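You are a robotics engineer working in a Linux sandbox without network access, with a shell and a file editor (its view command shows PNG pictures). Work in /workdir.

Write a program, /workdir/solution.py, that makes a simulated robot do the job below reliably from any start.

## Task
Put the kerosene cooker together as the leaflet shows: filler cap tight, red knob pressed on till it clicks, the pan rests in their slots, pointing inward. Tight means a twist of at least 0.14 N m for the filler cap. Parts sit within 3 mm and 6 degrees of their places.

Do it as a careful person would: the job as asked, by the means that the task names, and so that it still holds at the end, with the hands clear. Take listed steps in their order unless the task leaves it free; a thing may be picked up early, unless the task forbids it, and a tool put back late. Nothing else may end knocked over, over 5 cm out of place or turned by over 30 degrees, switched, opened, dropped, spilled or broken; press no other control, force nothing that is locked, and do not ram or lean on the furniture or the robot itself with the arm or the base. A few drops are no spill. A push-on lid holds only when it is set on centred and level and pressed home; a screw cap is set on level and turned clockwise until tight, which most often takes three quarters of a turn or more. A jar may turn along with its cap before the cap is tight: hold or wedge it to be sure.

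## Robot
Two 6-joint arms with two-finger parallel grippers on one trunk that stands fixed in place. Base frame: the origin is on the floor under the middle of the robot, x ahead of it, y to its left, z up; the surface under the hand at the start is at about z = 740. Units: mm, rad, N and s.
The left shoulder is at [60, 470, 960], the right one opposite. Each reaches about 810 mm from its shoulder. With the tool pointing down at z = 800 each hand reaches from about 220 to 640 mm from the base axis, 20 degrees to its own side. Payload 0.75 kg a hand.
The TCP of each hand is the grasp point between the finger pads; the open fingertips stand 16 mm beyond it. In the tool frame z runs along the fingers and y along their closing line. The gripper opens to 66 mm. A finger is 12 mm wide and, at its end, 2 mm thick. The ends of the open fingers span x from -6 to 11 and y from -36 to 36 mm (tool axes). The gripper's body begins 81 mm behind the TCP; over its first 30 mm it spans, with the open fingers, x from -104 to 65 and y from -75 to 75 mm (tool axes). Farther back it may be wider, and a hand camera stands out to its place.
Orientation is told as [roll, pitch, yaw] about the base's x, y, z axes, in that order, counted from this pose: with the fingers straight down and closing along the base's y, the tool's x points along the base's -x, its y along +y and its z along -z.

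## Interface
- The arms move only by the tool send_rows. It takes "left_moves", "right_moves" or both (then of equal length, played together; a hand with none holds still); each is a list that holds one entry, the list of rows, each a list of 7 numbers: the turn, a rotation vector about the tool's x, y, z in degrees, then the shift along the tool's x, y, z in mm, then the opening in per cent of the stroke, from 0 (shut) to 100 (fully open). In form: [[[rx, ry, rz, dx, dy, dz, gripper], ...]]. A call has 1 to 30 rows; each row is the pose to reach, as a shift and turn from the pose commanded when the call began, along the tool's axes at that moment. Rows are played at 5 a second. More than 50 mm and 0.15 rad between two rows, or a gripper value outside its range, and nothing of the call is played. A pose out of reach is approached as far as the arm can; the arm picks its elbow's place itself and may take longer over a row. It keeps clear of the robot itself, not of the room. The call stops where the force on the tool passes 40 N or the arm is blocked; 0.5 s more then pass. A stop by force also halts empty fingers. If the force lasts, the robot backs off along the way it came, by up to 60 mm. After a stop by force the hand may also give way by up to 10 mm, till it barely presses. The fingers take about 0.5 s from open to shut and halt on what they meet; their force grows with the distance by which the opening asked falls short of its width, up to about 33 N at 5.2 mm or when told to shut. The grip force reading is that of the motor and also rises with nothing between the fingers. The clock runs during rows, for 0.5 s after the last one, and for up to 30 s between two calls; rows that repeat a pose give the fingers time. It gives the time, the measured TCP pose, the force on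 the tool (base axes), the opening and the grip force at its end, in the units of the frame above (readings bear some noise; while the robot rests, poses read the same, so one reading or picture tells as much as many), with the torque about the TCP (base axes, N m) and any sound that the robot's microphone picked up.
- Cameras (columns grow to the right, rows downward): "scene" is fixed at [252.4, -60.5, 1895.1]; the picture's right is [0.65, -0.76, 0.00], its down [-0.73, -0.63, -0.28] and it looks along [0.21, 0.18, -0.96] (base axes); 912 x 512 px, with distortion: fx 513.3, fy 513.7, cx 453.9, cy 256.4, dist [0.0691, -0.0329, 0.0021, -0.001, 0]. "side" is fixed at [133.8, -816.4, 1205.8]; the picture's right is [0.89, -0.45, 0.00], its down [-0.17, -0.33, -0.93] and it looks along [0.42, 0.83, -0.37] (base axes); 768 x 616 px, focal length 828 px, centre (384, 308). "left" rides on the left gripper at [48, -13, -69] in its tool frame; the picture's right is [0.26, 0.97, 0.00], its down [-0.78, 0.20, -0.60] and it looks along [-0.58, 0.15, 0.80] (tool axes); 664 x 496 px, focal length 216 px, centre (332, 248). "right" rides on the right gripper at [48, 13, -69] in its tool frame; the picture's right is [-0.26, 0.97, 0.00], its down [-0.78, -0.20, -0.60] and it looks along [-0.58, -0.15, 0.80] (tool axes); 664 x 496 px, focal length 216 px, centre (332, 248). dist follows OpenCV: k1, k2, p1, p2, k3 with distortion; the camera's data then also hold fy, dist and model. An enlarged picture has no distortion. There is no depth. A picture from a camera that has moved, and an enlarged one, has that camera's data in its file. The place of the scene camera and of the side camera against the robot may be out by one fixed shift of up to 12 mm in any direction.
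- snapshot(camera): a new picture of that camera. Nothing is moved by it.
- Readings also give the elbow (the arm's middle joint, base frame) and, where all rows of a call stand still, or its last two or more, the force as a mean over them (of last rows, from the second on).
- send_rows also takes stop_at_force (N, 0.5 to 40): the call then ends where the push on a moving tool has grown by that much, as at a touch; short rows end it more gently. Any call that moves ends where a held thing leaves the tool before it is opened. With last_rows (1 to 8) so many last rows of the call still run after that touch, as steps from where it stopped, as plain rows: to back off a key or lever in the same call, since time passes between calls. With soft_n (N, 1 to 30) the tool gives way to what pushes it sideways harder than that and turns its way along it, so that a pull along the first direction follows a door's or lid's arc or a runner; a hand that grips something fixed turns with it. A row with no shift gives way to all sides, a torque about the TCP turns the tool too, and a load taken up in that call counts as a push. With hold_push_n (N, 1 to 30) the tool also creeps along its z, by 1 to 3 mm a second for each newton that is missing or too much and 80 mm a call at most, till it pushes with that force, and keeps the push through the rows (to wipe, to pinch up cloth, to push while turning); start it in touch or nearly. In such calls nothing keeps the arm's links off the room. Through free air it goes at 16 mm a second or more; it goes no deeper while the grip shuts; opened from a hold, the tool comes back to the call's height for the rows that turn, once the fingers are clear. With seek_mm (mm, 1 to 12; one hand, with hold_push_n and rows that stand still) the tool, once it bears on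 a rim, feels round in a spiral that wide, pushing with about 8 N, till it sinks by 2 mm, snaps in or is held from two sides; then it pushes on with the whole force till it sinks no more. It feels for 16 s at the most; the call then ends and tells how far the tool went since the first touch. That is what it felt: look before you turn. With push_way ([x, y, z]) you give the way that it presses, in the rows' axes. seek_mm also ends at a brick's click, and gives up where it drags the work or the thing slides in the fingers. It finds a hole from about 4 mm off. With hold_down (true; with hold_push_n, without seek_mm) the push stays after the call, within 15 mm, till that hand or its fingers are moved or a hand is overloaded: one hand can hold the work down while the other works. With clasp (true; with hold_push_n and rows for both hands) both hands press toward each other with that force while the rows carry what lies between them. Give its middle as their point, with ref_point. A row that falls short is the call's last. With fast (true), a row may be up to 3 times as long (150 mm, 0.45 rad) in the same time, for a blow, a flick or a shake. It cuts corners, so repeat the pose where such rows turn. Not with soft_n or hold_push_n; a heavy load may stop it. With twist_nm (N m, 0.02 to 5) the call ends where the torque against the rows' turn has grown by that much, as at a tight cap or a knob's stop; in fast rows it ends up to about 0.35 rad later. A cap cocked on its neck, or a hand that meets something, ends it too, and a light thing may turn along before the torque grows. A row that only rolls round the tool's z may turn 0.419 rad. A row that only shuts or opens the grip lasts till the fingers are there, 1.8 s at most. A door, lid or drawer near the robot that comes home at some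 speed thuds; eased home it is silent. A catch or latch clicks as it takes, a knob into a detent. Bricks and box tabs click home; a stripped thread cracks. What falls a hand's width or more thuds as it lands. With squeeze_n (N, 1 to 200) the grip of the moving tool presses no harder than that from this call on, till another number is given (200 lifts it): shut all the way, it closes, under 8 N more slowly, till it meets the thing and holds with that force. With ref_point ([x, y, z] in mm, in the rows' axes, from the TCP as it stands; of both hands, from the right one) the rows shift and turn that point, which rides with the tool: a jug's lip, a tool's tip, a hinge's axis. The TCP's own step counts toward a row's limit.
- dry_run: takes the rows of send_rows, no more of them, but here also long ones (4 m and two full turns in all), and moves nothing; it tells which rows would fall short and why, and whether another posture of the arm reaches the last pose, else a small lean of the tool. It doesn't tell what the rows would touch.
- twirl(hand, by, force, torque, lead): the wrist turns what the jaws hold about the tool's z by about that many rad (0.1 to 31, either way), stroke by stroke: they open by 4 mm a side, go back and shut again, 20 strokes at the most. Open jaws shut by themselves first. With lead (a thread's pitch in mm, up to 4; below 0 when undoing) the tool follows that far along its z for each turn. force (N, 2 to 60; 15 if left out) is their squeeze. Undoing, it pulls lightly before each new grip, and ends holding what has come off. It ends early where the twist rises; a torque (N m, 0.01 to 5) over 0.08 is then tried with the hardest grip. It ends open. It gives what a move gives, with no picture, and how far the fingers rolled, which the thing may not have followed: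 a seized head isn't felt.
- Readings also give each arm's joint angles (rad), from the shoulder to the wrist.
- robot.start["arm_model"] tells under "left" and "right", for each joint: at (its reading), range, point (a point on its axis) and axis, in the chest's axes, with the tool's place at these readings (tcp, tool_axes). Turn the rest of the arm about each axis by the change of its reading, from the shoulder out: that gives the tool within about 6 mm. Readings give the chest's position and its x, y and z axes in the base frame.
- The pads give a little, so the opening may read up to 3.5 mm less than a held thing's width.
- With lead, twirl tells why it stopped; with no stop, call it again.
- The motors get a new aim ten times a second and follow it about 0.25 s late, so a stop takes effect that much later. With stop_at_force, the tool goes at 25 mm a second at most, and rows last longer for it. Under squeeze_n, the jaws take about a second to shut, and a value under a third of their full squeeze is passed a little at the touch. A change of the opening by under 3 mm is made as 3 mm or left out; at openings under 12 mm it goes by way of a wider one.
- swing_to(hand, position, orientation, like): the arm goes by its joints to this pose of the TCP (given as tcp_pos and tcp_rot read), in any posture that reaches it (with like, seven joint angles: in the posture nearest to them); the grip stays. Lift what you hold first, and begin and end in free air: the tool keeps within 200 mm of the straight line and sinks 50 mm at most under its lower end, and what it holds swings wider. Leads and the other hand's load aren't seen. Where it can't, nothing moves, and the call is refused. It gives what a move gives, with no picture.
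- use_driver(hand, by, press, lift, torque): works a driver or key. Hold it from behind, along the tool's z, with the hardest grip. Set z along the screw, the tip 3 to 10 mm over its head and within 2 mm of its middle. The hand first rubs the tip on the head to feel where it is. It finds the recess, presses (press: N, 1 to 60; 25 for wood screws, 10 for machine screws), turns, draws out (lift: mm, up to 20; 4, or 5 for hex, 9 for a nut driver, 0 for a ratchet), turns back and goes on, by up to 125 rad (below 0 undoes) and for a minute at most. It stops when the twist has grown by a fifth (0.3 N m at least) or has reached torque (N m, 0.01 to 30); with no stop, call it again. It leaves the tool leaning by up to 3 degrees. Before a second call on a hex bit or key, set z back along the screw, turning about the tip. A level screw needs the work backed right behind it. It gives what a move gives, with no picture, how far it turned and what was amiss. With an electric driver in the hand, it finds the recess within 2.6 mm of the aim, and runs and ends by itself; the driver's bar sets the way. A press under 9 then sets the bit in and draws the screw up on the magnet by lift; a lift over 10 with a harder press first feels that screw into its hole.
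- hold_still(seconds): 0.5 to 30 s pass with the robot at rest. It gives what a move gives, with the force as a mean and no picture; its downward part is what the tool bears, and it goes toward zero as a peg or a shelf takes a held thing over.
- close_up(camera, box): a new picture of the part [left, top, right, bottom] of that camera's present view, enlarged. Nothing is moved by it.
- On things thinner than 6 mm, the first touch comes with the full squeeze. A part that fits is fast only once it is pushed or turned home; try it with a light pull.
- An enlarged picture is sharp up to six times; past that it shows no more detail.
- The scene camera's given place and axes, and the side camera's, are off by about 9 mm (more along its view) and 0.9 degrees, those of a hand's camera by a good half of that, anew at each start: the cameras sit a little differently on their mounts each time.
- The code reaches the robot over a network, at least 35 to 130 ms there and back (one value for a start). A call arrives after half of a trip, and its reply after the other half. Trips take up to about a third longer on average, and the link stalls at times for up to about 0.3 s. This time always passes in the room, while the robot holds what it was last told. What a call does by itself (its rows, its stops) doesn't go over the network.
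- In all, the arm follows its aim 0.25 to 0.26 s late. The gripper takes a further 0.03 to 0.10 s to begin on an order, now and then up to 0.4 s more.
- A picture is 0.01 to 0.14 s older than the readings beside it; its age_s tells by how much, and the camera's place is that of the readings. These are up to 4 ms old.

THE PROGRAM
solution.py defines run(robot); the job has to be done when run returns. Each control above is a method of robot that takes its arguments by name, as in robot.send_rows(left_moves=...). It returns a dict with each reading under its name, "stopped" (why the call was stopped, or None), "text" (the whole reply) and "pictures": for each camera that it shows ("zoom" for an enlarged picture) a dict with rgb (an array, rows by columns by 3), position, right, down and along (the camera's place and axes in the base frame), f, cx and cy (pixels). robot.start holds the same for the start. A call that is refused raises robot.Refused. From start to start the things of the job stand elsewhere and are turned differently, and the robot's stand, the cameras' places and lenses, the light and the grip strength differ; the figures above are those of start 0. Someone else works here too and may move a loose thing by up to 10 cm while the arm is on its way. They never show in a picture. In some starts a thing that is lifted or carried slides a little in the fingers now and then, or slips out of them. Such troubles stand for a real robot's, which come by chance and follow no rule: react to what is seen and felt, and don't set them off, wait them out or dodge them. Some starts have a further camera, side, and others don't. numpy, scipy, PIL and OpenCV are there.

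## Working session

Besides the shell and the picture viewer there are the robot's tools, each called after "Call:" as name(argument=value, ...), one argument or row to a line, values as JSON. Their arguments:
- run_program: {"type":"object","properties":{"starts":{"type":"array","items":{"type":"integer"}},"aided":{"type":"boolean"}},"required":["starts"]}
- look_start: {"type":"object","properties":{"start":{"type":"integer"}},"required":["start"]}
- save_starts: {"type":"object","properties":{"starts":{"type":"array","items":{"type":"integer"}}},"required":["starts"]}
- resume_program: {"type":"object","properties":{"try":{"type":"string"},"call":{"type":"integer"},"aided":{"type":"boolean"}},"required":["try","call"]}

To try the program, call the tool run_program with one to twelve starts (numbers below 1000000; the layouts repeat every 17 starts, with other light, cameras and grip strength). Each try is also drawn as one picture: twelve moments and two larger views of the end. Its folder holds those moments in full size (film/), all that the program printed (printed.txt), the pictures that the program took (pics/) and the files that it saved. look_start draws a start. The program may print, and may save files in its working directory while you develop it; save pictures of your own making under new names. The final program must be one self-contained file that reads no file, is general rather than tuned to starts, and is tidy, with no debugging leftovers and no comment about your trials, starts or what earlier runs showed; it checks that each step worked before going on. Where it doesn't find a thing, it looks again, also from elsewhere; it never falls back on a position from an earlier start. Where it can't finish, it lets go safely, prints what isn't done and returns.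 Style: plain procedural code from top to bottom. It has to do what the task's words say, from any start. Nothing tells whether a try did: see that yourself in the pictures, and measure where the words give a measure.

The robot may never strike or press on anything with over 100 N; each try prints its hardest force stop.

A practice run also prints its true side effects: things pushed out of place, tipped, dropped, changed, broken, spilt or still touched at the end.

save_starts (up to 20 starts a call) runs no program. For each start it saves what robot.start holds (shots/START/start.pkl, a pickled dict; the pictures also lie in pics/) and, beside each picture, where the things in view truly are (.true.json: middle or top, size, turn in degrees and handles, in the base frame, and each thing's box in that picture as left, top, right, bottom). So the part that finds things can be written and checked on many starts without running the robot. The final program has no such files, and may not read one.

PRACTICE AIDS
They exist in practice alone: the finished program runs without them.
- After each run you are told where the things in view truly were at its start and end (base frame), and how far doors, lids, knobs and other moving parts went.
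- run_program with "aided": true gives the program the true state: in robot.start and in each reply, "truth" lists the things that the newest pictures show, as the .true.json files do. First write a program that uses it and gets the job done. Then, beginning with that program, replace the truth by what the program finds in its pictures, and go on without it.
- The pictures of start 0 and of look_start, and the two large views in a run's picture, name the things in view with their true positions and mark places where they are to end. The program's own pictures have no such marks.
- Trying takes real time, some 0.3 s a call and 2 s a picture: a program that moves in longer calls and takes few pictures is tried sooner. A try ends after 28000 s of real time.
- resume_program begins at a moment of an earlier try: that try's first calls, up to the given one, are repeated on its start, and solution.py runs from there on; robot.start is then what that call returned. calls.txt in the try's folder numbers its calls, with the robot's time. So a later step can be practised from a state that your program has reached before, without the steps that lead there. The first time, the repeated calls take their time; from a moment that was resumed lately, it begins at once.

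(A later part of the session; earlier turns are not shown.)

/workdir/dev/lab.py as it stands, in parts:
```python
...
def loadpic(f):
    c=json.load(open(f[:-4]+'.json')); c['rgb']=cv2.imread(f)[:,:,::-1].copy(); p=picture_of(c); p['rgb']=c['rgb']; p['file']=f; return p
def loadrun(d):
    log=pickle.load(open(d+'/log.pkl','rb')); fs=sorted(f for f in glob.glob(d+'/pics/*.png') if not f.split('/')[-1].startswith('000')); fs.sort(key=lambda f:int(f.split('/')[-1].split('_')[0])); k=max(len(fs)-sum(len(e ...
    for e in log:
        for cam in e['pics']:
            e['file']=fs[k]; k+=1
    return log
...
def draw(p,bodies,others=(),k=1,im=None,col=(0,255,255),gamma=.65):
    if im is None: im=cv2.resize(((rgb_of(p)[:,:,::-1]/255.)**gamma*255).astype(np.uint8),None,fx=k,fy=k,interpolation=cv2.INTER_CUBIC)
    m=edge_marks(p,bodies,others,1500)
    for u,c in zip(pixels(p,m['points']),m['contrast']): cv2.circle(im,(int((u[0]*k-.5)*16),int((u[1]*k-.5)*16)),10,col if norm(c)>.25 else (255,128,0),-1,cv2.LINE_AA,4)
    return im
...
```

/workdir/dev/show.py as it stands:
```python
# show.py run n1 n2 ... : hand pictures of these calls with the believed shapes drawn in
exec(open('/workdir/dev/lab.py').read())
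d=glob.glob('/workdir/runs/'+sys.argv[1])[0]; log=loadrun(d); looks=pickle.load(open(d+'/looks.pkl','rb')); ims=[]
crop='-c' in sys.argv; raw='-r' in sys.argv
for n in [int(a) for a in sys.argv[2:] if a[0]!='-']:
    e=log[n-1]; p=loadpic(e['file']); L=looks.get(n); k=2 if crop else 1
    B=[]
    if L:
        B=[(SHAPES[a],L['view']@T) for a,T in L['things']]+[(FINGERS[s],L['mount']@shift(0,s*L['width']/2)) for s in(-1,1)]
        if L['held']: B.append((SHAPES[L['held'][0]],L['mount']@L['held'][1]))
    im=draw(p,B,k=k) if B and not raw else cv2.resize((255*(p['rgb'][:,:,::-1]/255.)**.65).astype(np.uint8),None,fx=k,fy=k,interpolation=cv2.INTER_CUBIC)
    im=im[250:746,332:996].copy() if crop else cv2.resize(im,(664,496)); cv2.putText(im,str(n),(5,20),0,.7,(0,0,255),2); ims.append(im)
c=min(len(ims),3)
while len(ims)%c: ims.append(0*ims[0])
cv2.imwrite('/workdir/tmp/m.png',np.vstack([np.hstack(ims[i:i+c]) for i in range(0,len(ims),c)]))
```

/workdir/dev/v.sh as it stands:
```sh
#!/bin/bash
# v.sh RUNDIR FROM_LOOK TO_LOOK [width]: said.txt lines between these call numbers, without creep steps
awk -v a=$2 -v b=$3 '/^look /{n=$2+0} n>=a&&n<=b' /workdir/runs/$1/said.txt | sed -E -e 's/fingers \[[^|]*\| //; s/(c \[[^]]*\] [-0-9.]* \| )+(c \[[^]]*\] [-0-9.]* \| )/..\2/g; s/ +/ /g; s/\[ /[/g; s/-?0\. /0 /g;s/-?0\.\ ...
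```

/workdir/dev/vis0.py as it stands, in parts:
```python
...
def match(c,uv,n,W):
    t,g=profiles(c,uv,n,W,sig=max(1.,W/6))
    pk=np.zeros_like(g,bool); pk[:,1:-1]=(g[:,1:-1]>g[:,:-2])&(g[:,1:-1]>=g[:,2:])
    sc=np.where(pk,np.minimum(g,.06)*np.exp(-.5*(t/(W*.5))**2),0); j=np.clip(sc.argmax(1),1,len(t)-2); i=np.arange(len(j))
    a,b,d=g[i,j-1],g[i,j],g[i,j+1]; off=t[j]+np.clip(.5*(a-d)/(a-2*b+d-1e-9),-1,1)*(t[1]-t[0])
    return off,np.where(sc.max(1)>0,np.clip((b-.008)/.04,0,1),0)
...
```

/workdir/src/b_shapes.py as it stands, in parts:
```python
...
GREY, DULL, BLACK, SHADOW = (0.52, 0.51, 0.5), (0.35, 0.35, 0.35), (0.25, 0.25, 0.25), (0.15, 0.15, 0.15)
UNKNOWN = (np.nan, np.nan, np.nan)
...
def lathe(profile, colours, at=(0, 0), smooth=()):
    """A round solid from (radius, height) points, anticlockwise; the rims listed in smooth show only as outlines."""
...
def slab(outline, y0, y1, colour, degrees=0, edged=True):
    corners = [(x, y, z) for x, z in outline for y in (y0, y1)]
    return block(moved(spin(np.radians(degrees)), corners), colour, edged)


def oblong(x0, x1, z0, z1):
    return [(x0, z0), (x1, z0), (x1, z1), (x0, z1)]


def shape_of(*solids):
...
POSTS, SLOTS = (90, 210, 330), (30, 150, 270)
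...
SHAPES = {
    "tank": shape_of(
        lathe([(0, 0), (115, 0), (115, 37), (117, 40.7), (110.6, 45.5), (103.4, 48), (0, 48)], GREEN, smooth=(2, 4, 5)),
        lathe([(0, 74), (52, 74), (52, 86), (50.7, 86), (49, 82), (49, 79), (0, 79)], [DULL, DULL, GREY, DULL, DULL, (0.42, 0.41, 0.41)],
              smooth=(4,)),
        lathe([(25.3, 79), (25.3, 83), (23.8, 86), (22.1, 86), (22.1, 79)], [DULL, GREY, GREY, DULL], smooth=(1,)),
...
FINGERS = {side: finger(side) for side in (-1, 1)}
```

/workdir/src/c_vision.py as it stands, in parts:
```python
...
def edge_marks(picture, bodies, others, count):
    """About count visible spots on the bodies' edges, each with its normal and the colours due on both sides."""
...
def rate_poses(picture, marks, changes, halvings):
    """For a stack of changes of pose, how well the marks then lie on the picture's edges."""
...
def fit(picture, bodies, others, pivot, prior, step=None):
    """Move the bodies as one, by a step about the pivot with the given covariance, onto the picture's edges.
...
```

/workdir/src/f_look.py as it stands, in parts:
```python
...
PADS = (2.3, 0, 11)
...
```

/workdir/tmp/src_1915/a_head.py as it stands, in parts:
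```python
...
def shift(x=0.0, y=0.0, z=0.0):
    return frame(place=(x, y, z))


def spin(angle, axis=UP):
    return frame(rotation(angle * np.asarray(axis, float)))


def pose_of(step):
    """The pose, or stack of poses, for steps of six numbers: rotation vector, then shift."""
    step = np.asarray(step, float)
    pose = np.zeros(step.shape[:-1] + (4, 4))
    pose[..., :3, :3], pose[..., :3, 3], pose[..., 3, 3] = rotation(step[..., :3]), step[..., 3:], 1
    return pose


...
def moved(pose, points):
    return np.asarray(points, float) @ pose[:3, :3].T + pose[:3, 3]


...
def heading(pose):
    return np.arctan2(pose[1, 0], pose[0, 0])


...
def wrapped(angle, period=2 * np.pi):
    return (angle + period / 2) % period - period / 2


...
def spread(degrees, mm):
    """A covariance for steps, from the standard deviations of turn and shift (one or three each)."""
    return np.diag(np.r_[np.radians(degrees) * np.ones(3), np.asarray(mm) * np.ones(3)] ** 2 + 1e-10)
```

```bash
cd /workdir && python3 dev/show.py 030_start14 528 548 552 -c && cp tmp/m.png tmp/m1.png && python3 dev/show.py 030_start14 528 548 552 -c -r && python3 -c "
import cv2,numpy as np
a=cv2.imread('tmp/m1.png');b=cv2.imread('tmp/m.png');cv2.imwrite('tmp/m.png',np.vstack([a,b]))"; cat > tmp/q.py <<'E'
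import pickle,numpy as np
L=pickle.load(open('runs/030_start14/log.pkl','rb'))
for n in (506,528,548,573,600):
    t=[e for e in L[:n] if e['reply'].get('truth')][-1]
    print(t['n'],[(x['name'][-4:],x['centre'],x['yaw'],x['tilt']) for x in t['reply']['truth'] if x['centre'][2]>800 and ('ring' in x['name'] or 'rest' in x['name'] or 'tank' in x['name'])])
E
python3 tmp/q.py
```

```text
506 [('tank', [337.0, 33.0, 829.0], -142.0, 0), ('ring', [349.0, 42.0, 914.0], 101.0, 0)]
528 [('tank', [337.0, 33.0, 829.0], -142.0, 0), ('ring', [349.0, 42.0, 914.0], 101.0, 0), ('rest', [312.0, 89.0, 950.0], 127.0, 1)]
548 [('tank', [337.0, 33.0, 828.0], -142.0, 0), ('ring', [348.0, 42.0, 915.0], 101.0, 1), ('rest', [313.0, 89.0, 935.0], 127.0, 1)]
573 [('tank', [337.0, 33.0, 828.0], -142.0, 0), ('ring', [349.0, 42.0, 915.0], 101.0, 1), ('rest', [315.0, 89.0, 935.0], 125.0, 1)]
600 [('tank', [337.0, 33.0, 828.0], -142.0, 0), ('ring', [348.0, 43.0, 915.0], 101.0, 1), ('rest', [314.0, 91.0, 935.0], 125.0, 1)]
```

View /workdir/tmp/m.png

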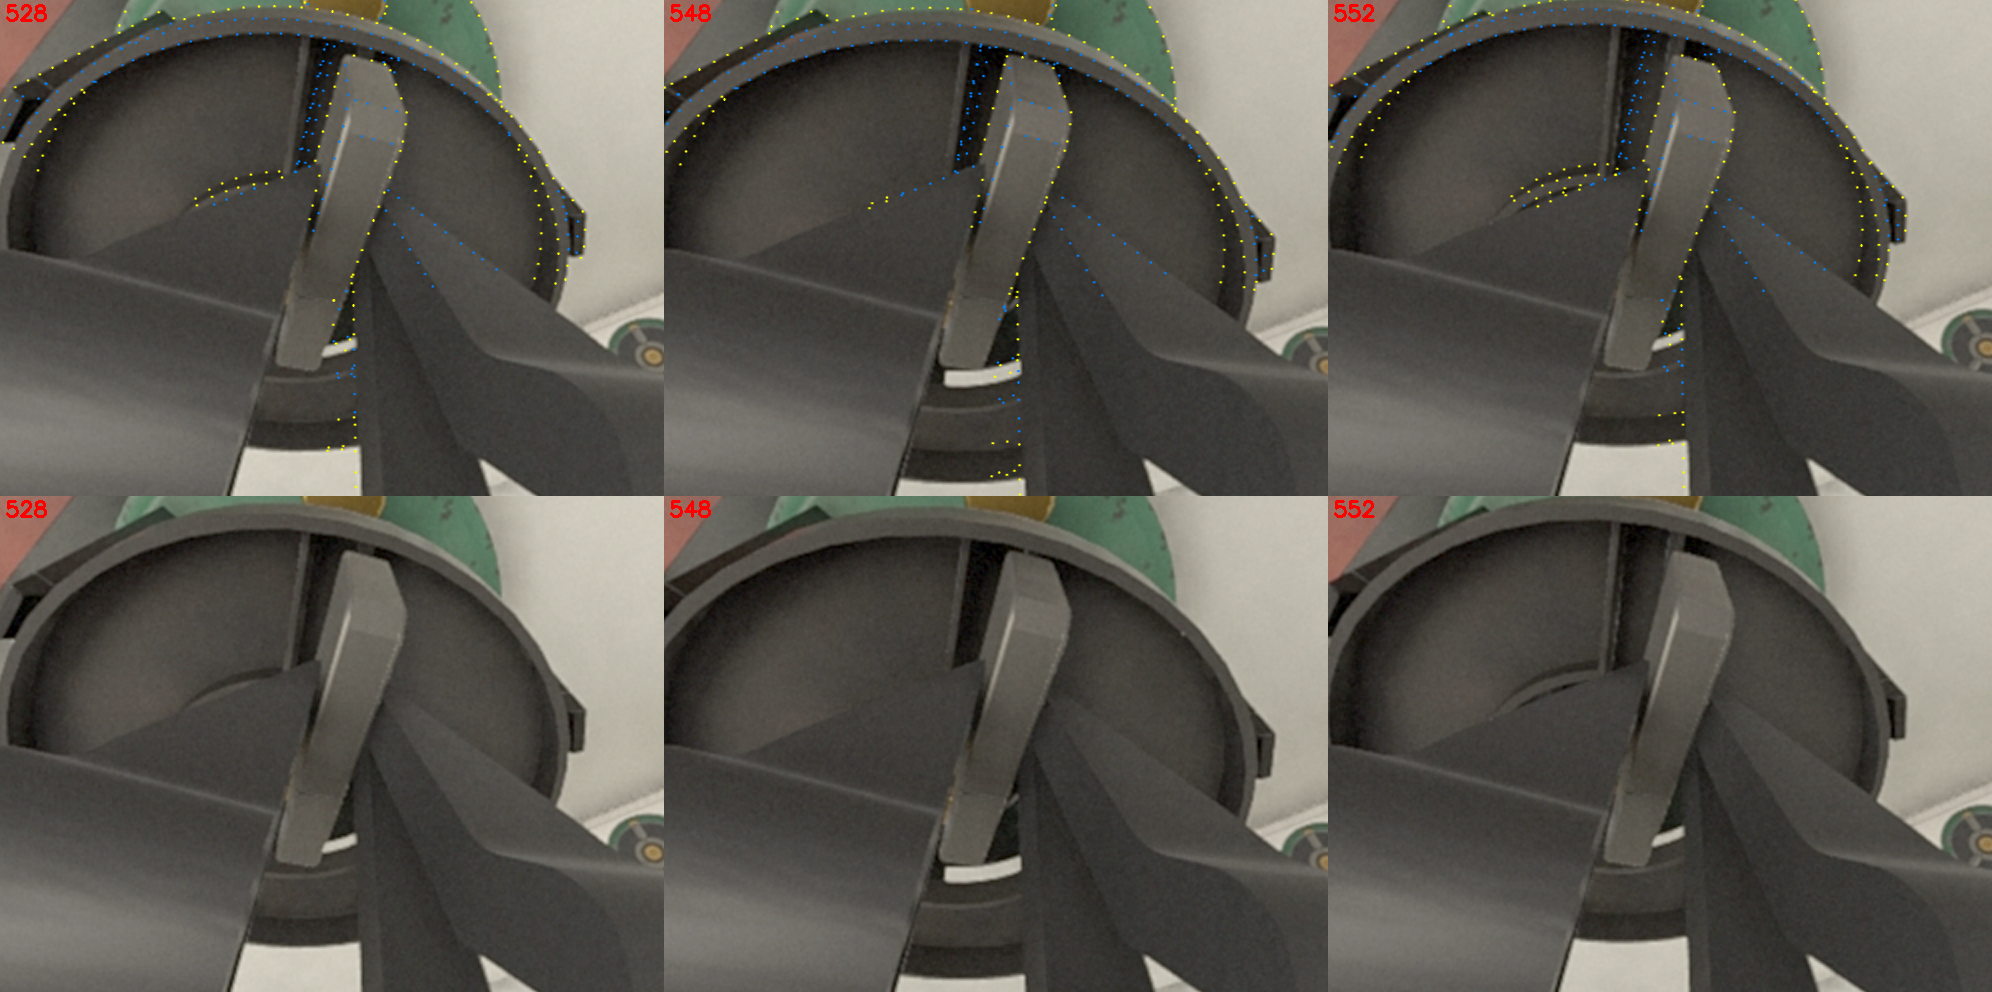

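```bash
cd /workdir && cat > tmp/q.py <<'E'
exec(open('/workdir/dev/lab.py').read())
ims=[]
for s,n in ((14,506),(10,533),(13,789),(15,530),(9,877),(5,509)):
    d='/workdir/runs/030_start%d'%s; log=loadrun(d); p=loadpic(log[n-1]['file'])
    im=cv2.resize((255*(p['rgb'][:,:,::-1]/255.)**.55).astype(np.uint8),None,fx=1.6,fy=1.6,interpolation=cv2.INTER_CUBIC)
    ims.append(im[60:560,200:864])
cv2.imwrite('tmp/m.png',np.vstack([np.hstack(ims[:3]),np.hstack(ims[3:])]))
E
python3 tmp/q.py
```

```text
(no output)
```

View /workdir/tmp/m.png

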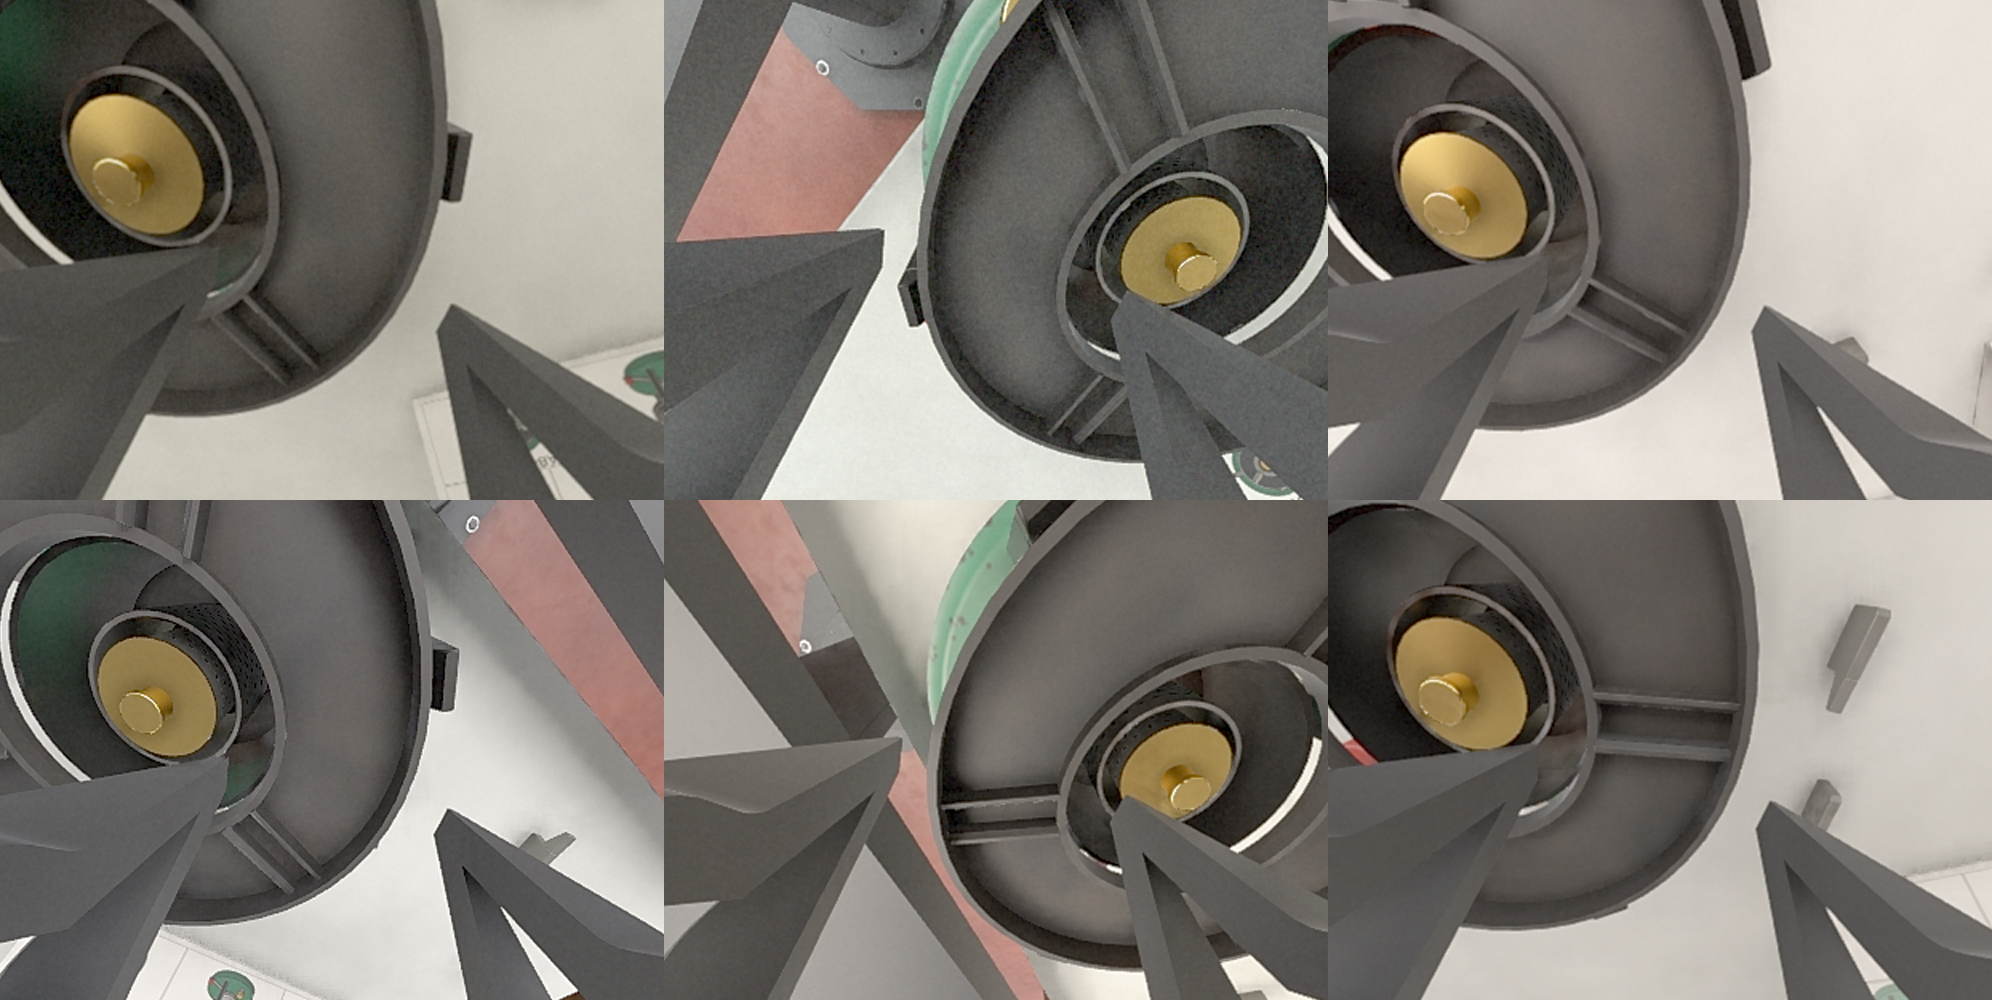

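```bash
cd /workdir && cat > tmp/q.py <<'E'
exec(open('/workdir/dev/lab.py').read())
def ringshape(y0,y1,z,top,side):
    return shape_of(
        lathe([(46, 0), (94, 0), (94, 18), (91, 18), (91, 4), (49, 4), (49, 11), (46, 11), (46, 0)],
              [BLACK, BLACK, BLACK, SHADOW, BLACK, SHADOW, BLACK, BLACK]),
        *[slab(oblong(48.2, 91, 4, z-.05), y0 * s, y1 * s, side, a,edged=False) for a in SLOTS for s in (-1, 1)],
        *[slab(oblong(48.2, 91, z-.05, z), y0 * s, y1 * s, top, a) for a in SLOTS for s in (-1, 1)])
cases=[]
for d in sorted(glob.glob('/workdir/runs/030_start*')+glob.glob('/workdir/runs/029_start*')):
    log=loadrun(d); looks=pickle.load(open(d+'/looks.pkl','rb')); k=0; last=-99
    for n,L in looks.items():
        th=dict(L['things'])
        if 'ring' in th and 'tank' in th and th['ring'][2,3]>890 and n>last+12 and k<8:
            c=moved(L['view']@th['ring'],(0,0,10))
            if norm(c)>200: continue
            t=[e for e in log[:n] if any('ring' in x['name'] for x in e['reply'].get('truth') or []) and any('tank' in x['name'] for x in e['reply']['truth'])][-1]['reply']['truth']
            y=[x['yaw'] for x in t if 'ring' in x['name']][0]-[x['yaw'] for x in t if 'tank' in x['name']][0]
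            if [x['centre'][2] for x in t if 'ring' in x['name']][0]>915: continue
            cases.append((d[-11:],n,L,log[n-1]['file'],y)); k+=1; last=n
pickle.dump(cases,open('tmp/ringcases.pkl','wb')); print(len(cases))
E0=[]
for d,n,L,f,y in cases:
    th=dict(L['things']); E0.append(wrapped(np.degrees(heading(th['ring'])-heading(th['tank']))-y,120))
print('as run',np.round(E0).astype(int).tolist())
E
python3 tmp/q.py
```

```text
92
as run [0, -5, -4, -2, -5, -3, -3, -1, 0, -1, 0, -1, 1, 2, -1, 0, 0, 0, 0, 0, 2, -2, 2, 3, 5, 6, 7, 8, 8, -1, -1, -2, 0, -1, -1, -1, 0, 0, -1, -2, -2, 1, 0, 0, 0, 0, 1, 1, 1, 1, 1, 0, -1, -1, -1, 0, -3, -4, -3, -8, -6, -7, -7, -7, 1, -1, -5, -5, -6, -6, -5, -5, -1, 0, 0, 0, -2, 0, 0, -1, -1, -2, -3, -4, -3, -2, 0, 1, 2, 0, 1, 3]
```

```bash
cd /workdir && cat > tmp/q.py <<'E'
exec(open('/workdir/dev/lab.py').read())
def ribs(y0,y1,z,top,side):
    return [slab(oblong(48.2, 91, 4, z-.05), y0 * s, y1 * s, side, a,edged=False) for a in SLOTS for s in (-1, 1)]+[slab(oblong(48.2, 91, z-.05, z), y0 * s, y1 * s, top, a) for a in SLOTS for s in (-1, 1)]
def ringshape(*a):
    return shape_of(lathe([(46, 0), (94, 0), (94, 18), (91, 18), (91, 4), (49, 4), (49, 11), (46, 11), (46, 0)],
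              [BLACK, BLACK, BLACK, SHADOW, BLACK, SHADOW, BLACK, BLACK]),*ribs(*a))
cases=pickle.load(open('tmp/ringcases.pkl','rb'))
P=[loadpic(c[3]) for c in cases]
for p in P: p.pop('edges',None)
for a in [(7.2,9,12.8,DULL,BLACK),(7.2,9,12.8,DULL,SHADOW),(6.5,9,12.8,DULL,BLACK)]:
  sh=ringshape(*a); rb=shape_of(*ribs(*a)); E1=[];E2=[];Q=[]
  for (d,n,L,f,y),p in zip(cases,P):
    th=dict(L['things']); oth=[(SHAPES[k],L['view']@T) for k,T in L['things'] if k!='ring']+[(FINGERS[k],L['mount']@shift(0,k*L['width']/2)) for k in(-1,1)]+([(SHAPES[L['held'][0]],L['mount']@L['held'][1])] if L['held'] else [])
    err=lambda body: wrapped(np.degrees(heading(inv(L['view'])@body)-heading(th['tank']))-y,120)
    body=L['view']@th['ring']
    r=fit(p,[(sh,body)],oth,body,spread((0,0,3),(2,2,0))); E1.append(err(r['change']@body))
    body=r['change']@body
    turns=np.radians(np.arange(-10,10.1,.25)); m=edge_marks(p,[(rb,body)],oth+[(sh,body)],400)
    R=rate_poses(p,m,body@pose_of(np.outer(turns,(0,0,1,0,0,0)))@inv(body),0); E2.append(err(body@spin(turns[R.argmax()]))); Q.append(R.max())
  print(a[:3]); print(' fit',np.round(E1).astype(int).tolist()); print(' scan',np.round(E2).astype(int).tolist()); print(' q',np.round(np.array(Q)*10).astype(int).tolist())
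E
python3 tmp/q.py | sed 's/, /,/g'
```

```text
(7.2,9,12.8)
 fit [-3,-3,-5,-2,-4,-3,-6,0,0,0,0,1,1,2,-1,0,0,0,0,0,0,0,0,0,5,1,6,7,8,-1,-1,-4,0,-1,-2,0,0,0,-3,0,-1,3,0,0,0,0,1,1,1,1,1,0,0,-2,-3,-1,-1,0,0,-7,-10,-6,-1,-4,0,-1,-7,-6,-9,-6,-5,-9,0,0,0,0,-3,0,0,-1,-3,3,0,-4,-2,-1,0,-1,3,0,0,3]
 scan [-2,-2,-5,-2,-4,-13,-4,0,0,0,0,0,-9,4,-1,0,0,0,0,-1,0,0,-1,0,1,1,1,1,-2,0,-1,-2,0,0,-2,1,0,0,-3,-1,-1,-1,0,0,0,0,0,1,1,1,1,0,0,0,-3,-1,-1,0,0,0,-10,-1,0,-4,-1,-11,-7,0,-5,-5,1,-9,-1,0,0,-10,-3,-10,0,0,-3,0,0,1,1,-1,0,-1,0,0,0,0]
 q [7,9,6,9,7,0,7,7,9,7,9,8,0,7,8,10,6,10,6,9,7,8,8,8,8,10,8,10,0,7,10,3,8,7,8,9,7,10,7,10,9,9,8,10,9,7,10,8,7,10,8,10,8,5,5,9,8,10,9,8,5,8,10,10,7,0,5,7,5,8,7,5,7,10,9,0,4,0,7,10,4,7,9,3,3,8,9,9,9,10,10,5]
(7.2,9,12.8)
 fit [-3,-8,-5,-2,-4,-3,-5,0,0,0,0,1,1,4,-1,0,0,0,0,0,0,0,0,0,5,5,7,10,8,-1,-1,-3,0,-1,-2,0,0,0,-3,0,-1,3,0,0,0,0,1,1,1,1,1,0,0,-2,-3,-1,-1,0,0,-7,-1,-8,-1,-4,0,-1,-7,-6,-9,-6,-7,-6,0,0,0,0,-3,0,0,-1,-3,0,0,-4,-2,-1,0,-1,3,0,0,3]
 scan [-2,-3,-5,-2,-4,-13,-4,0,0,0,0,0,-9,4,-1,0,0,0,0,-1,0,0,0,0,1,0,1,1,-2,0,-1,-3,0,0,-2,1,0,0,-3,-1,-1,3,0,0,0,0,0,1,1,1,1,0,0,0,-3,-1,-1,0,0,0,0,-8,0,-4,-1,-11,-7,0,-9,-5,0,1,-1,0,0,-10,-3,-10,0,0,-3,0,0,1,1,-1,0,-1,0,0,0,0]
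 q [7,5,6,9,7,0,6,7,9,7,9,8,0,10,7,10,6,9,6,9,7,8,7,7,8,9,3,4,0,6,10,6,8,7,7,9,7,10,7,10,9,9,7,10,9,7,10,8,7,9,8,10,8,5,5,9,7,10,9,8,9,6,10,10,6,0,4,7,4,8,6,7,7,10,9,0,3,0,6,10,3,8,9,3,3,8,9,9,9,10,10,5]
(6.5,9,12.8)
 fit [-2,-7,-5,-2,-5,-3,-4,0,0,-3,0,1,1,4,-1,0,0,0,0,0,0,0,0,5,6,6,6,9,8,0,0,-3,-1,-1,-2,0,0,0,-1,-1,-2,3,0,0,0,0,1,1,1,1,1,0,1,-2,-3,-1,-1,0,0,-9,-7,-8,-6,-4,-1,-1,-5,-5,-6,-6,-5,-6,0,0,0,0,-3,0,0,-1,-3,3,0,-5,1,-1,0,-1,3,0,0,3]
 scan [-2,-2,-5,-2,-4,-13,-4,1,0,-3,0,1,-9,0,-1,0,0,0,0,-1,0,0,0,-1,1,0,1,0,-2,0,-1,-3,-1,-1,-2,0,0,0,-3,0,-1,3,0,0,0,0,0,1,1,1,1,0,0,-2,-3,-1,-1,0,0,-9,0,-8,0,-4,-1,-11,-5,0,0,-6,0,0,0,0,0,-10,-1,-10,0,-1,-2,0,0,3,1,-1,0,-1,0,0,0,0]
 q [8,6,6,9,8,0,10,8,9,4,8,7,0,10,6,9,6,9,7,9,7,7,7,4,5,9,4,5,0,7,9,7,6,5,6,7,8,8,6,10,5,10,8,9,6,7,9,9,8,9,8,10,7,8,5,10,7,9,9,5,8,6,9,9,6,0,8,7,8,8,7,7,7,9,8,0,3,0,7,10,4,7,9,2,7,7,8,8,7,9,10,6]
```

```bash
cd /workdir && cat > tmp/q.py <<'E'
exec(open('/workdir/dev/lab.py').read())
def ribs(y0,y1,z,top,side):
    return [slab(oblong(48.2, 91, 4, z-.05), y0 * s, y1 * s, side, a,edged=False) for a in SLOTS for s in (-1, 1)]+[slab(oblong(48.2, 91, z-.05, z), y0 * s, y1 * s, top, a) for a in SLOTS for s in (-1, 1)]
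def ringshape(*a):
    return shape_of(lathe([(46, 0), (94, 0), (94, 18), (91, 18), (91, 4), (49, 4), (49, 11), (46, 11), (46, 0)],
              [BLACK, BLACK, BLACK, SHADOW, BLACK, SHADOW, BLACK, BLACK]),*ribs(*a))
cases=pickle.load(open('tmp/ringcases.pkl','rb'))
a=(7.2,9,12.8,DULL,BLACK); sh=ringshape(*a); rb=shape_of(*ribs(*a)); ims=[]
for (d,n,L,f,y) in cases:
    if L['held']: continue
    p=loadpic(f)
    th=dict(L['things']); oth=[(SHAPES[k],L['view']@T) for k,T in L['things'] if k!='ring']+[(FINGERS[k],L['mount']@shift(0,k*L['width']/2)) for k in(-1,1)]
    err=lambda body: wrapped(np.degrees(heading(inv(L['view'])@body)-heading(th['tank']))-y,120)
    body=L['view']@th['ring']; e0=err(body)
    r=fit(p,[(sh,body)],oth,body,spread((1,1,3),(2,2,2))); body=r['change']@body; e1=err(body)
    turns=np.radians(np.arange(-10,10.1,.25)); m=edge_marks(p,[(rb,body)],oth+[(sh,body)],400)
    R=rate_poses(p,m,body@pose_of(np.outer(turns,(0,0,1,0,0,0)))@inv(body),0); body=body@spin(turns[R.argmax()]); e2=err(body)
    print(d,n,'%.1f %.1f %.1f q%.2f len%d'%(e0,e1,e2,R.max(),len(m['points'])*m['pitch']), 'rests',sum(k=='rest' and T[2,3]>890 for k,T in L['things']))
    if abs(e2)>1.6 and len(ims)<3: ims.append(cv2.resize(draw(p,[(SHAPES[k],L['view']@T) for k,T in L['things'] if k=='tank']+[(sh,body)],k=1),(664,496)))
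if ims: cv2.imwrite('tmp/m.png',np.hstack(ims))
E
python3 tmp/q.py
```

```text
/029_start1 565 -0.0 -2.7 -2.5 q0.69 len884 rests 0
/029_start4 528 -1.0 0.1 -0.1 q0.71 len618 rests 0
/029_start7 606 -1.0 -0.0 -0.0 q0.85 len1924 rests 0
/029_start8 593 -2.0 0.1 0.1 q0.86 len1304 rests 0
/029_start8 737 7.6 7.6 -2.4 q0.00 len0 rests 0
/030_start0 798 -1.0 -0.7 -0.4 q0.77 len762 rests 0
030_start10 533 -1.0 -0.8 -0.8 q0.93 len1944 rests 0
030_start10 577 -0.0 0.1 -0.4 q0.73 len312 rests 1
030_start11 485 0.0 -0.0 0.2 q0.83 len660 rests 0
030_start11 527 -0.1 -0.1 -0.1 q0.90 len450 rests 1
030_start12 608 0.0 0.2 0.2 q0.77 len1764 rests 0
030_start13 789 1.0 0.5 0.2 q0.93 len704 rests 0
030_start14 506 -3.0 0.0 0.0 q0.94 len1058 rests 0
030_start15 530 1.0 -0.7 -0.7 q0.85 len1142 rests 0
/030_start3 569 -1.0 -0.1 -0.4 q0.78 len746 rests 0
/030_start3 659 -0.0 -0.0 -10.0 q0.00 len0 rests 2
/030_start5 509 -0.0 -0.2 0.3 q0.67 len852 rests 0
/030_start9 877 -0.0 -0.2 -0.4 q0.90 len1471 rests 0
```

```bash
cd /workdir && cat > tmp/q.py <<'E'
import re,glob,numpy as np
free=[];held=[]
for f in glob.glob('runs/030_start*/said.txt'):
    kind=None
    for line in open(f):
        m=re.match(r'==== (mount|move) (\w+)',line)
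        if m: kind=m.group(1)[:2]+m.group(2)
        c=re.findall(r'c \[\s*(\S+)\s+(\S+)\s+(\S+)\s*\] (\S+)',line)
        if c and kind and kind.startswith('mo'):
            a=np.array(c,float); (free if -a[-1,2]<.7 else held).append((f[9:17],kind,a))
print(len(free),len(held))
for n,k,a in [h for h in held if 'rest' in h[1] and h[2][-1,2]<-4][:40:6]+[h for h in held if 'knob' in h[1] and h[2][-1,2]<-4][:2]+[h for h in held if 'drum' in h[1] and h[2][-1,2]<-4][:2]: print(n,k,' '.join('%.1f/%.0f'%(-x[2],x[3]) for x in a[-12:]))
F=np.concatenate([a[1:-3,3]-np.median(a[:-3,3]) for n,k,a in free if len(a)>6]); print('free force sd',F.std(),np.percentile(F,[1,50,95,99]))
for k in (3,4,5,6,7):
    print(k,'stalls in free air',np.mean([((a[:-k,2]-a[k:,2])[:max(len(a)-k-3,0)]>-1.0).any() for n,_,a in free if len(a)>k]))
E
python3 tmp/q.py
```

```text
82 269
start15/ morest 20.5/3 20.4/1 18.1/4 15.6/2 13.0/2 12.4/7 12.4/5 12.4/7 12.4/6 12.3/11 12.4/3 12.3/4
start15/ morest 17.8/2 15.1/3 14.4/1 12.2/1 9.7/-1 8.6/3 8.6/7 8.6/6 8.6/2 8.7/2 8.6/3 8.7/2
start13/ morest 22.2/-3 23.3/-2 23.3/-4 23.3/-5 23.3/-2 23.3/-0 22.8/-0 21.4/2
start14/ morest 15.5/2 12.9/1 11.6/1 9.4/1 7.6/4 7.3/6 7.3/8 7.3/7 7.3/7 7.3/10 7.3/8 7.3/8
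start14/ morest 12.9/1 11.7/0 7.6/1 7.2/3 5.4/3 5.3/5 5.1/10 5.2/11 5.3/2 5.3/7 5.3/8 5.3/4
start14/ morest 12.6/-0 11.2/2 10.4/2 6.7/1 4.6/3 4.3/5 4.2/6 4.2/5 4.3/4 4.2/7 4.2/8 4.2/9
start12/ morest 12.0/2 9.2/3 7.2/3 6.9/5 6.9/7 6.8/7 6.7/9 6.8/9 6.8/9 6.7/9
start16/ moknob 16.0/1 14.5/2 12.5/3 10.9/3 8.1/2 7.3/2 7.0/6 7.0/7 7.0/6 7.0/6 7.0/8 7.0/7
start9/s moknob 15.1/2 12.7/3 12.6/2 10.8/3 8.9/4 8.8/8 8.8/11 8.7/11 8.7/11 8.7/12 8.7/11 8.7/11
start6/s modrum 10.7/1 10.4/-1 8.5/2 6.6/2 5.5/3 4.6/6 4.5/9 4.5/10 4.5/12 4.5/12 4.4/13 4.4/15
start6/s modrum 8.0/4 7.5/0 7.2/5 6.7/7 5.9/10 5.7/6 5.3/6 5.1/11 5.0/12 5.0/10 5.0/10 5.0/12
free force sd 1.6395682442713626 [-4.062  0.     2.3    5.086]
3 stalls in free air 0.24390243902439024
4 stalls in free air 0.0975609756097561
5 stalls in free air 0.036585365853658534
6 stalls in free air 0.02564102564102564
7 stalls in free air 0.0
```

```bash
cd /workdir && dev/v.sh 030_start6 354 420 400 | grep -v slid | cut -c1-300; python3 dev/show.py 030_start6 372 387 1045
```

```text
look 354 | drum 5 0.51 759 [-0.2 0 0.3 1.9 0.4 0.2] | tank 5 0.60 3399 [0 -0.1 -0.3 -2.6 -0.3 -1.1] | measure 0.68 [0.1 0 0 0.4 -0.3 -0.7] | 
SEATED wide sleeve [0.1 0 0 0.4 -0.3 -0.7] | 
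CHECKPOINT 354 | 
drag total -0.6 0 | 
==== mount drum right 2.3 tilt 0 | 
look 356 | tank 10 0.39 338 [-0.1 0 0.1 0.1 0.1 -0.6] | drum 1 0.68 1083 [0.3 -0.3 0.1 0.4 -0.7 1. ] | 
look 359 | tank 10 0.21 231 [0 0 0 -0.1 0.4 -0.3] | drum 1 0.67 1190 [0.5 0.1 0 -0.5 -0.1 -0.4] | miss [-0.1 -1.2 1.5] 0.6 | 
look 361 | tank 10 0.18 88 [-0.1 0 -0.1 0.5 1.2 -0.6] | drum 1 0.62 1365 [0.1 0.2 0 0.6 -0.3 -0.1] | miss [-0.9 -1.1 -0.9] 0.5 | width 1.9 | 
look 364 | grip 0.61 [-0.5 -0.2 0.3 -0.2 0 0.3] | tank 10 0.00 28 [0 0 0 0 0 0] | 
look 370 | grip 0.51 [0.2 1.6 1.4 -1. -1.1 1. ] | ring 4 0.00 0 [0 0 0 0 0 0] | tank 6 0.56 2231 [-0.1 -0.3 -0.4 -0.6 0 0.6] | 
look 373 | grip 0.51 [-0.2 0.1 0 0 -0.1 0.1] | ring 4 0.00 0 [0 0 0 0 0 0] | tank 6 0.55 2498 [-0.1 -0.1 0.1 -0.1 0.2 0 ] | miss [1.3 1.3 0.4] 0.3 | 
look 376 | grip 0.37 [0.9 1.2 -2. 1.2 0.6 -1.7] | GRIP 0.41 [1.7 0.3 -1.6 1.3 0.4 -2.9] | ring 4 0.00 0 [0 0 0 0 0 0] | tank 6 0.59 1973 [0 0.1 0.5 -0.2 -0.4 -0.5] | miss [2.5 -2.4 0.6] 2.6 | 
look 378 | grip 0.40 [0.5 -0.4 0 -0.1 -0.2 -0.7] | GRIP 0.41 [0.5 -0.4 -0.1 -0.2 -0.2 -0.8] | ring 4 0.00 0 [0 0 0 0 0 0] | tank 6 0.56 2451 [0 0 0 -0.1 0.2 0.1] | miss [0.9 -0.1 0.4] 0.5 | ..c [1. 0.3 -2.9] 13.4 | 
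look 395 | grip 0.40 [-0.2 0.1 0 -0.1 -0.5 -1.5] | GRIP 0.40 [-1. -1.7 0.1 -0.5 -0.6 -1.9] | ring 4 0.00 0 [0 0 0 0 0 0] | tank 6 0.55 2194 [0.1 0 0 -0.2 0.2 0.3] | 
above 4.7 [([394.0, -119.0, 862.0], -57.0, 4, [818.0, 906.0])] | 
look 398 | grip 0.40 [0.9 0.3 -0.1 0 -0.1 -0.2] | GRIP 0.39 [1.4 -0.2 -0.2 -0.2 -0.2 -0.9] | ring 4 0.00 0 [0 0 0 0 0 0] | tank 6 0.60 2353 [-0.1 0 0.1 0.2 -0.4 -0.3] | miss [0.5 0.9 0.7] 1.0 | ..c [0.4 -0.1 -4.4] 14.7 | 
look 416 | grip 0.42 [-0.4 0.4 -0.1 0.1 -0.1 -0.1] | GRIP 0.42 [-0.4 0.4 -0.1 0.1 -0.1 -0.2] | ring 4 0.00 0 [0 0 0 0 0 0] | tank 6 0.53 2108 [0 0 -0.2 -0.2 0.3 0.2] | 
above 5.0 [([394.0, -119.0, 862.0], -57.0, 4, [818.0, 907.0])] | 
look 419 | grip 0.42 [0.9 -0.9 0.2 -0.3 0 -0.5] | GRIP 0.41 [1.2 -1. 0 -0.4 -0.1 -1.1] | ring 4 0.00 0 [0 0 0 0 0 0] | tank 6 0.51 2547 [0 -0.1 0.1 0 -0.1 0.2] | miss [0.5 2.4 0.2] 1.2 | Traceback (most recent call last):
  File "/workdir/dev/show.py", line 6, in <module>
    e=log[n-1]; p=loadpic(e['file']); L=looks.get(n); k=2 if crop else 1
                          ~^^^^^^^^
KeyError: 'file'
```

```bash
cd /workdir && python3 dev/show.py 030_start6 364 373 376 378 395 416
```

```text
(no output)
```

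View /workdir/tmp/m.png

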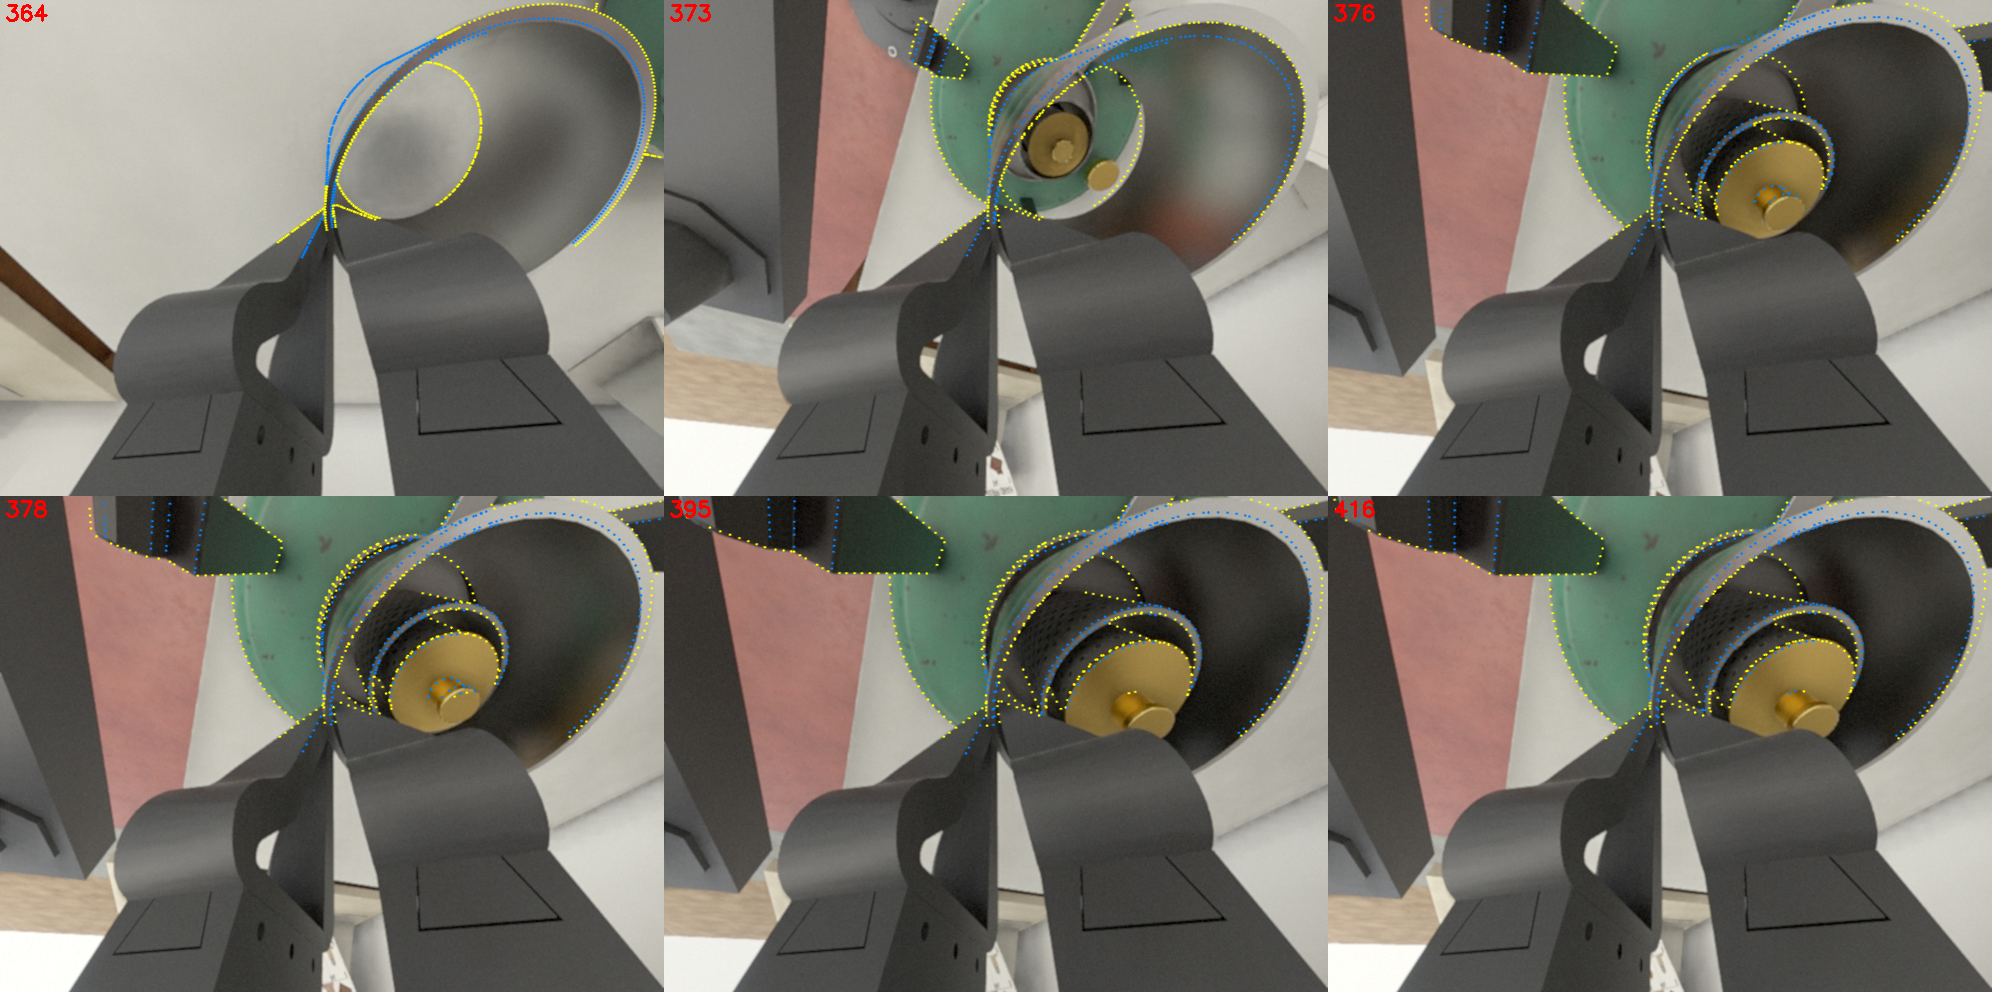

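```bash
cd /workdir && cat > tmp/q.py <<'E'
exec(open('/workdir/dev/lab.py').read())
def cases_for(kind,idx):
    C=[]
    for d in sorted(glob.glob('/workdir/runs/030_start*')):
        log=loadrun(d); looks=pickle.load(open(d+'/looks.pkl','rb'))
        ns=[n for n,L in looks.items() if L['held'] and L['held'][0]==kind]
        for i in idx:
            if len(ns)>i: L=looks[ns[i]]; C.append((loadpic(log[ns[i]-1]['file']),L,looks[ns[0]]['held'][1] if i<3 else L['held'][1]))
    return C
def mk(ro,rt,ri,h,out,ins,top=GREY):
    return shape_of(lathe([(ri,0),(ro,0),(ro,h),(rt,h),(ri,h-2),(ri,0)],[ins,out,top,ins,ins],smooth=(4,)))
def ev(C,sh):
    S=[]
    for p,L,g in C:
        oth=[(SHAPES[a],L['view']@T) for a,T in L['things']]+[(FINGERS[k],L['mount']@shift(0,k*L['width']/2)) for k in(-1,1)]
        S.append(fit(p,[(sh,L['mount']@g)],oth,L['mount']@shift(*PADS),spread((1.5,3,2),(1.5,.7,1.5)))['score'])
    return np.mean(S)
C=cases_for('drum',(0,3))
x=[48,45.9,45.3,79.4]; best=ev(C,mk(*x,UNKNOWN,UNKNOWN)); print(x,best)
for it in range(2):
  for i,st in ((1,.4),(2,.4),(0,.3),(3,1)):
    for sg in (-1,1):
        while True:
            y=list(x); y[i]=round(y[i]+sg*st/(it+1),2); s=ev(C,mk(*y,UNKNOWN,UNKNOWN))
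            if s>best+.002: best,x=s,y; print(x,round(best,3))
            else: break
E
time python3 tmp/q.py
```

```text
[48, 45.9, 45.3, 79.4] 0.5976142522412584
[48, 45.5, 45.3, 79.4] 0.684
[48, 45.5, 45.7, 79.4] 0.687
real	1m10.800s
user	1m7.836s
sys	0m3.477s
```

```bash
cd /workdir && python3 - <<'E'
s=open('tmp/q.py').read(); s=s[:s.index("C=cases_for('drum'")]
s+='''
C=cases_for('drum',(0,3))
for x in ([48,45.5,45.5,79.4],[48,45.3,45.3,79.4],[48,45.5,45.5,80]): print(x,round(ev(C,mk(*x,UNKNOWN,UNKNOWN)),3))
for kind,V,o,i in (('narrow sleeve',([20,18.1,17.5,73.5],[20,17.5,17.5,73.5],[20,17.8,17.8,73.5],[20,18.1,18.1,73.5],[20,18.4,17.5,73.5],[20,18.1,17.5,74.5]),GREY,BLACK),('wide sleeve',([29,27.2,26.6,68.7],[29,26.6,26.6,68.7],[29,26.9,26.9,68.7],[29,27.2,27.2,68.7],[29,27.5,26.6,68.7],[29,27.2,26.6,69.7]),GREY,DULL)):
    C=cases_for(kind,(0,3))
    for x in V: print(x,round(ev(C,mk(*x,o,i)),3))
'''
open('tmp/q.py','w').write(s)
E
time python3 tmp/q.py
```

```text
[48, 45.5, 45.5, 79.4] 0.681
[48, 45.3, 45.3, 79.4] 0.664
[48, 45.5, 45.5, 80] 0.676
[20, 18.1, 17.5, 73.5] 0.701
[20, 17.5, 17.5, 73.5] 0.663
[20, 17.8, 17.8, 73.5] 0.675
[20, 18.1, 18.1, 73.5] 0.69
[20, 18.4, 17.5, 73.5] 0.659
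[20, 18.1, 17.5, 74.5] 0.699
[29, 27.2, 26.6, 68.7] 0.688
[29, 26.6, 26.6, 68.7] 0.665
[29, 26.9, 26.9, 68.7] 0.679
[29, 27.2, 27.2, 68.7] 0.689
[29, 27.5, 26.6, 68.7] 0.665
[29, 27.2, 26.6, 69.7] 0.67
real	0m54.979s
user	0m54.354s
sys	0m0.981s
```

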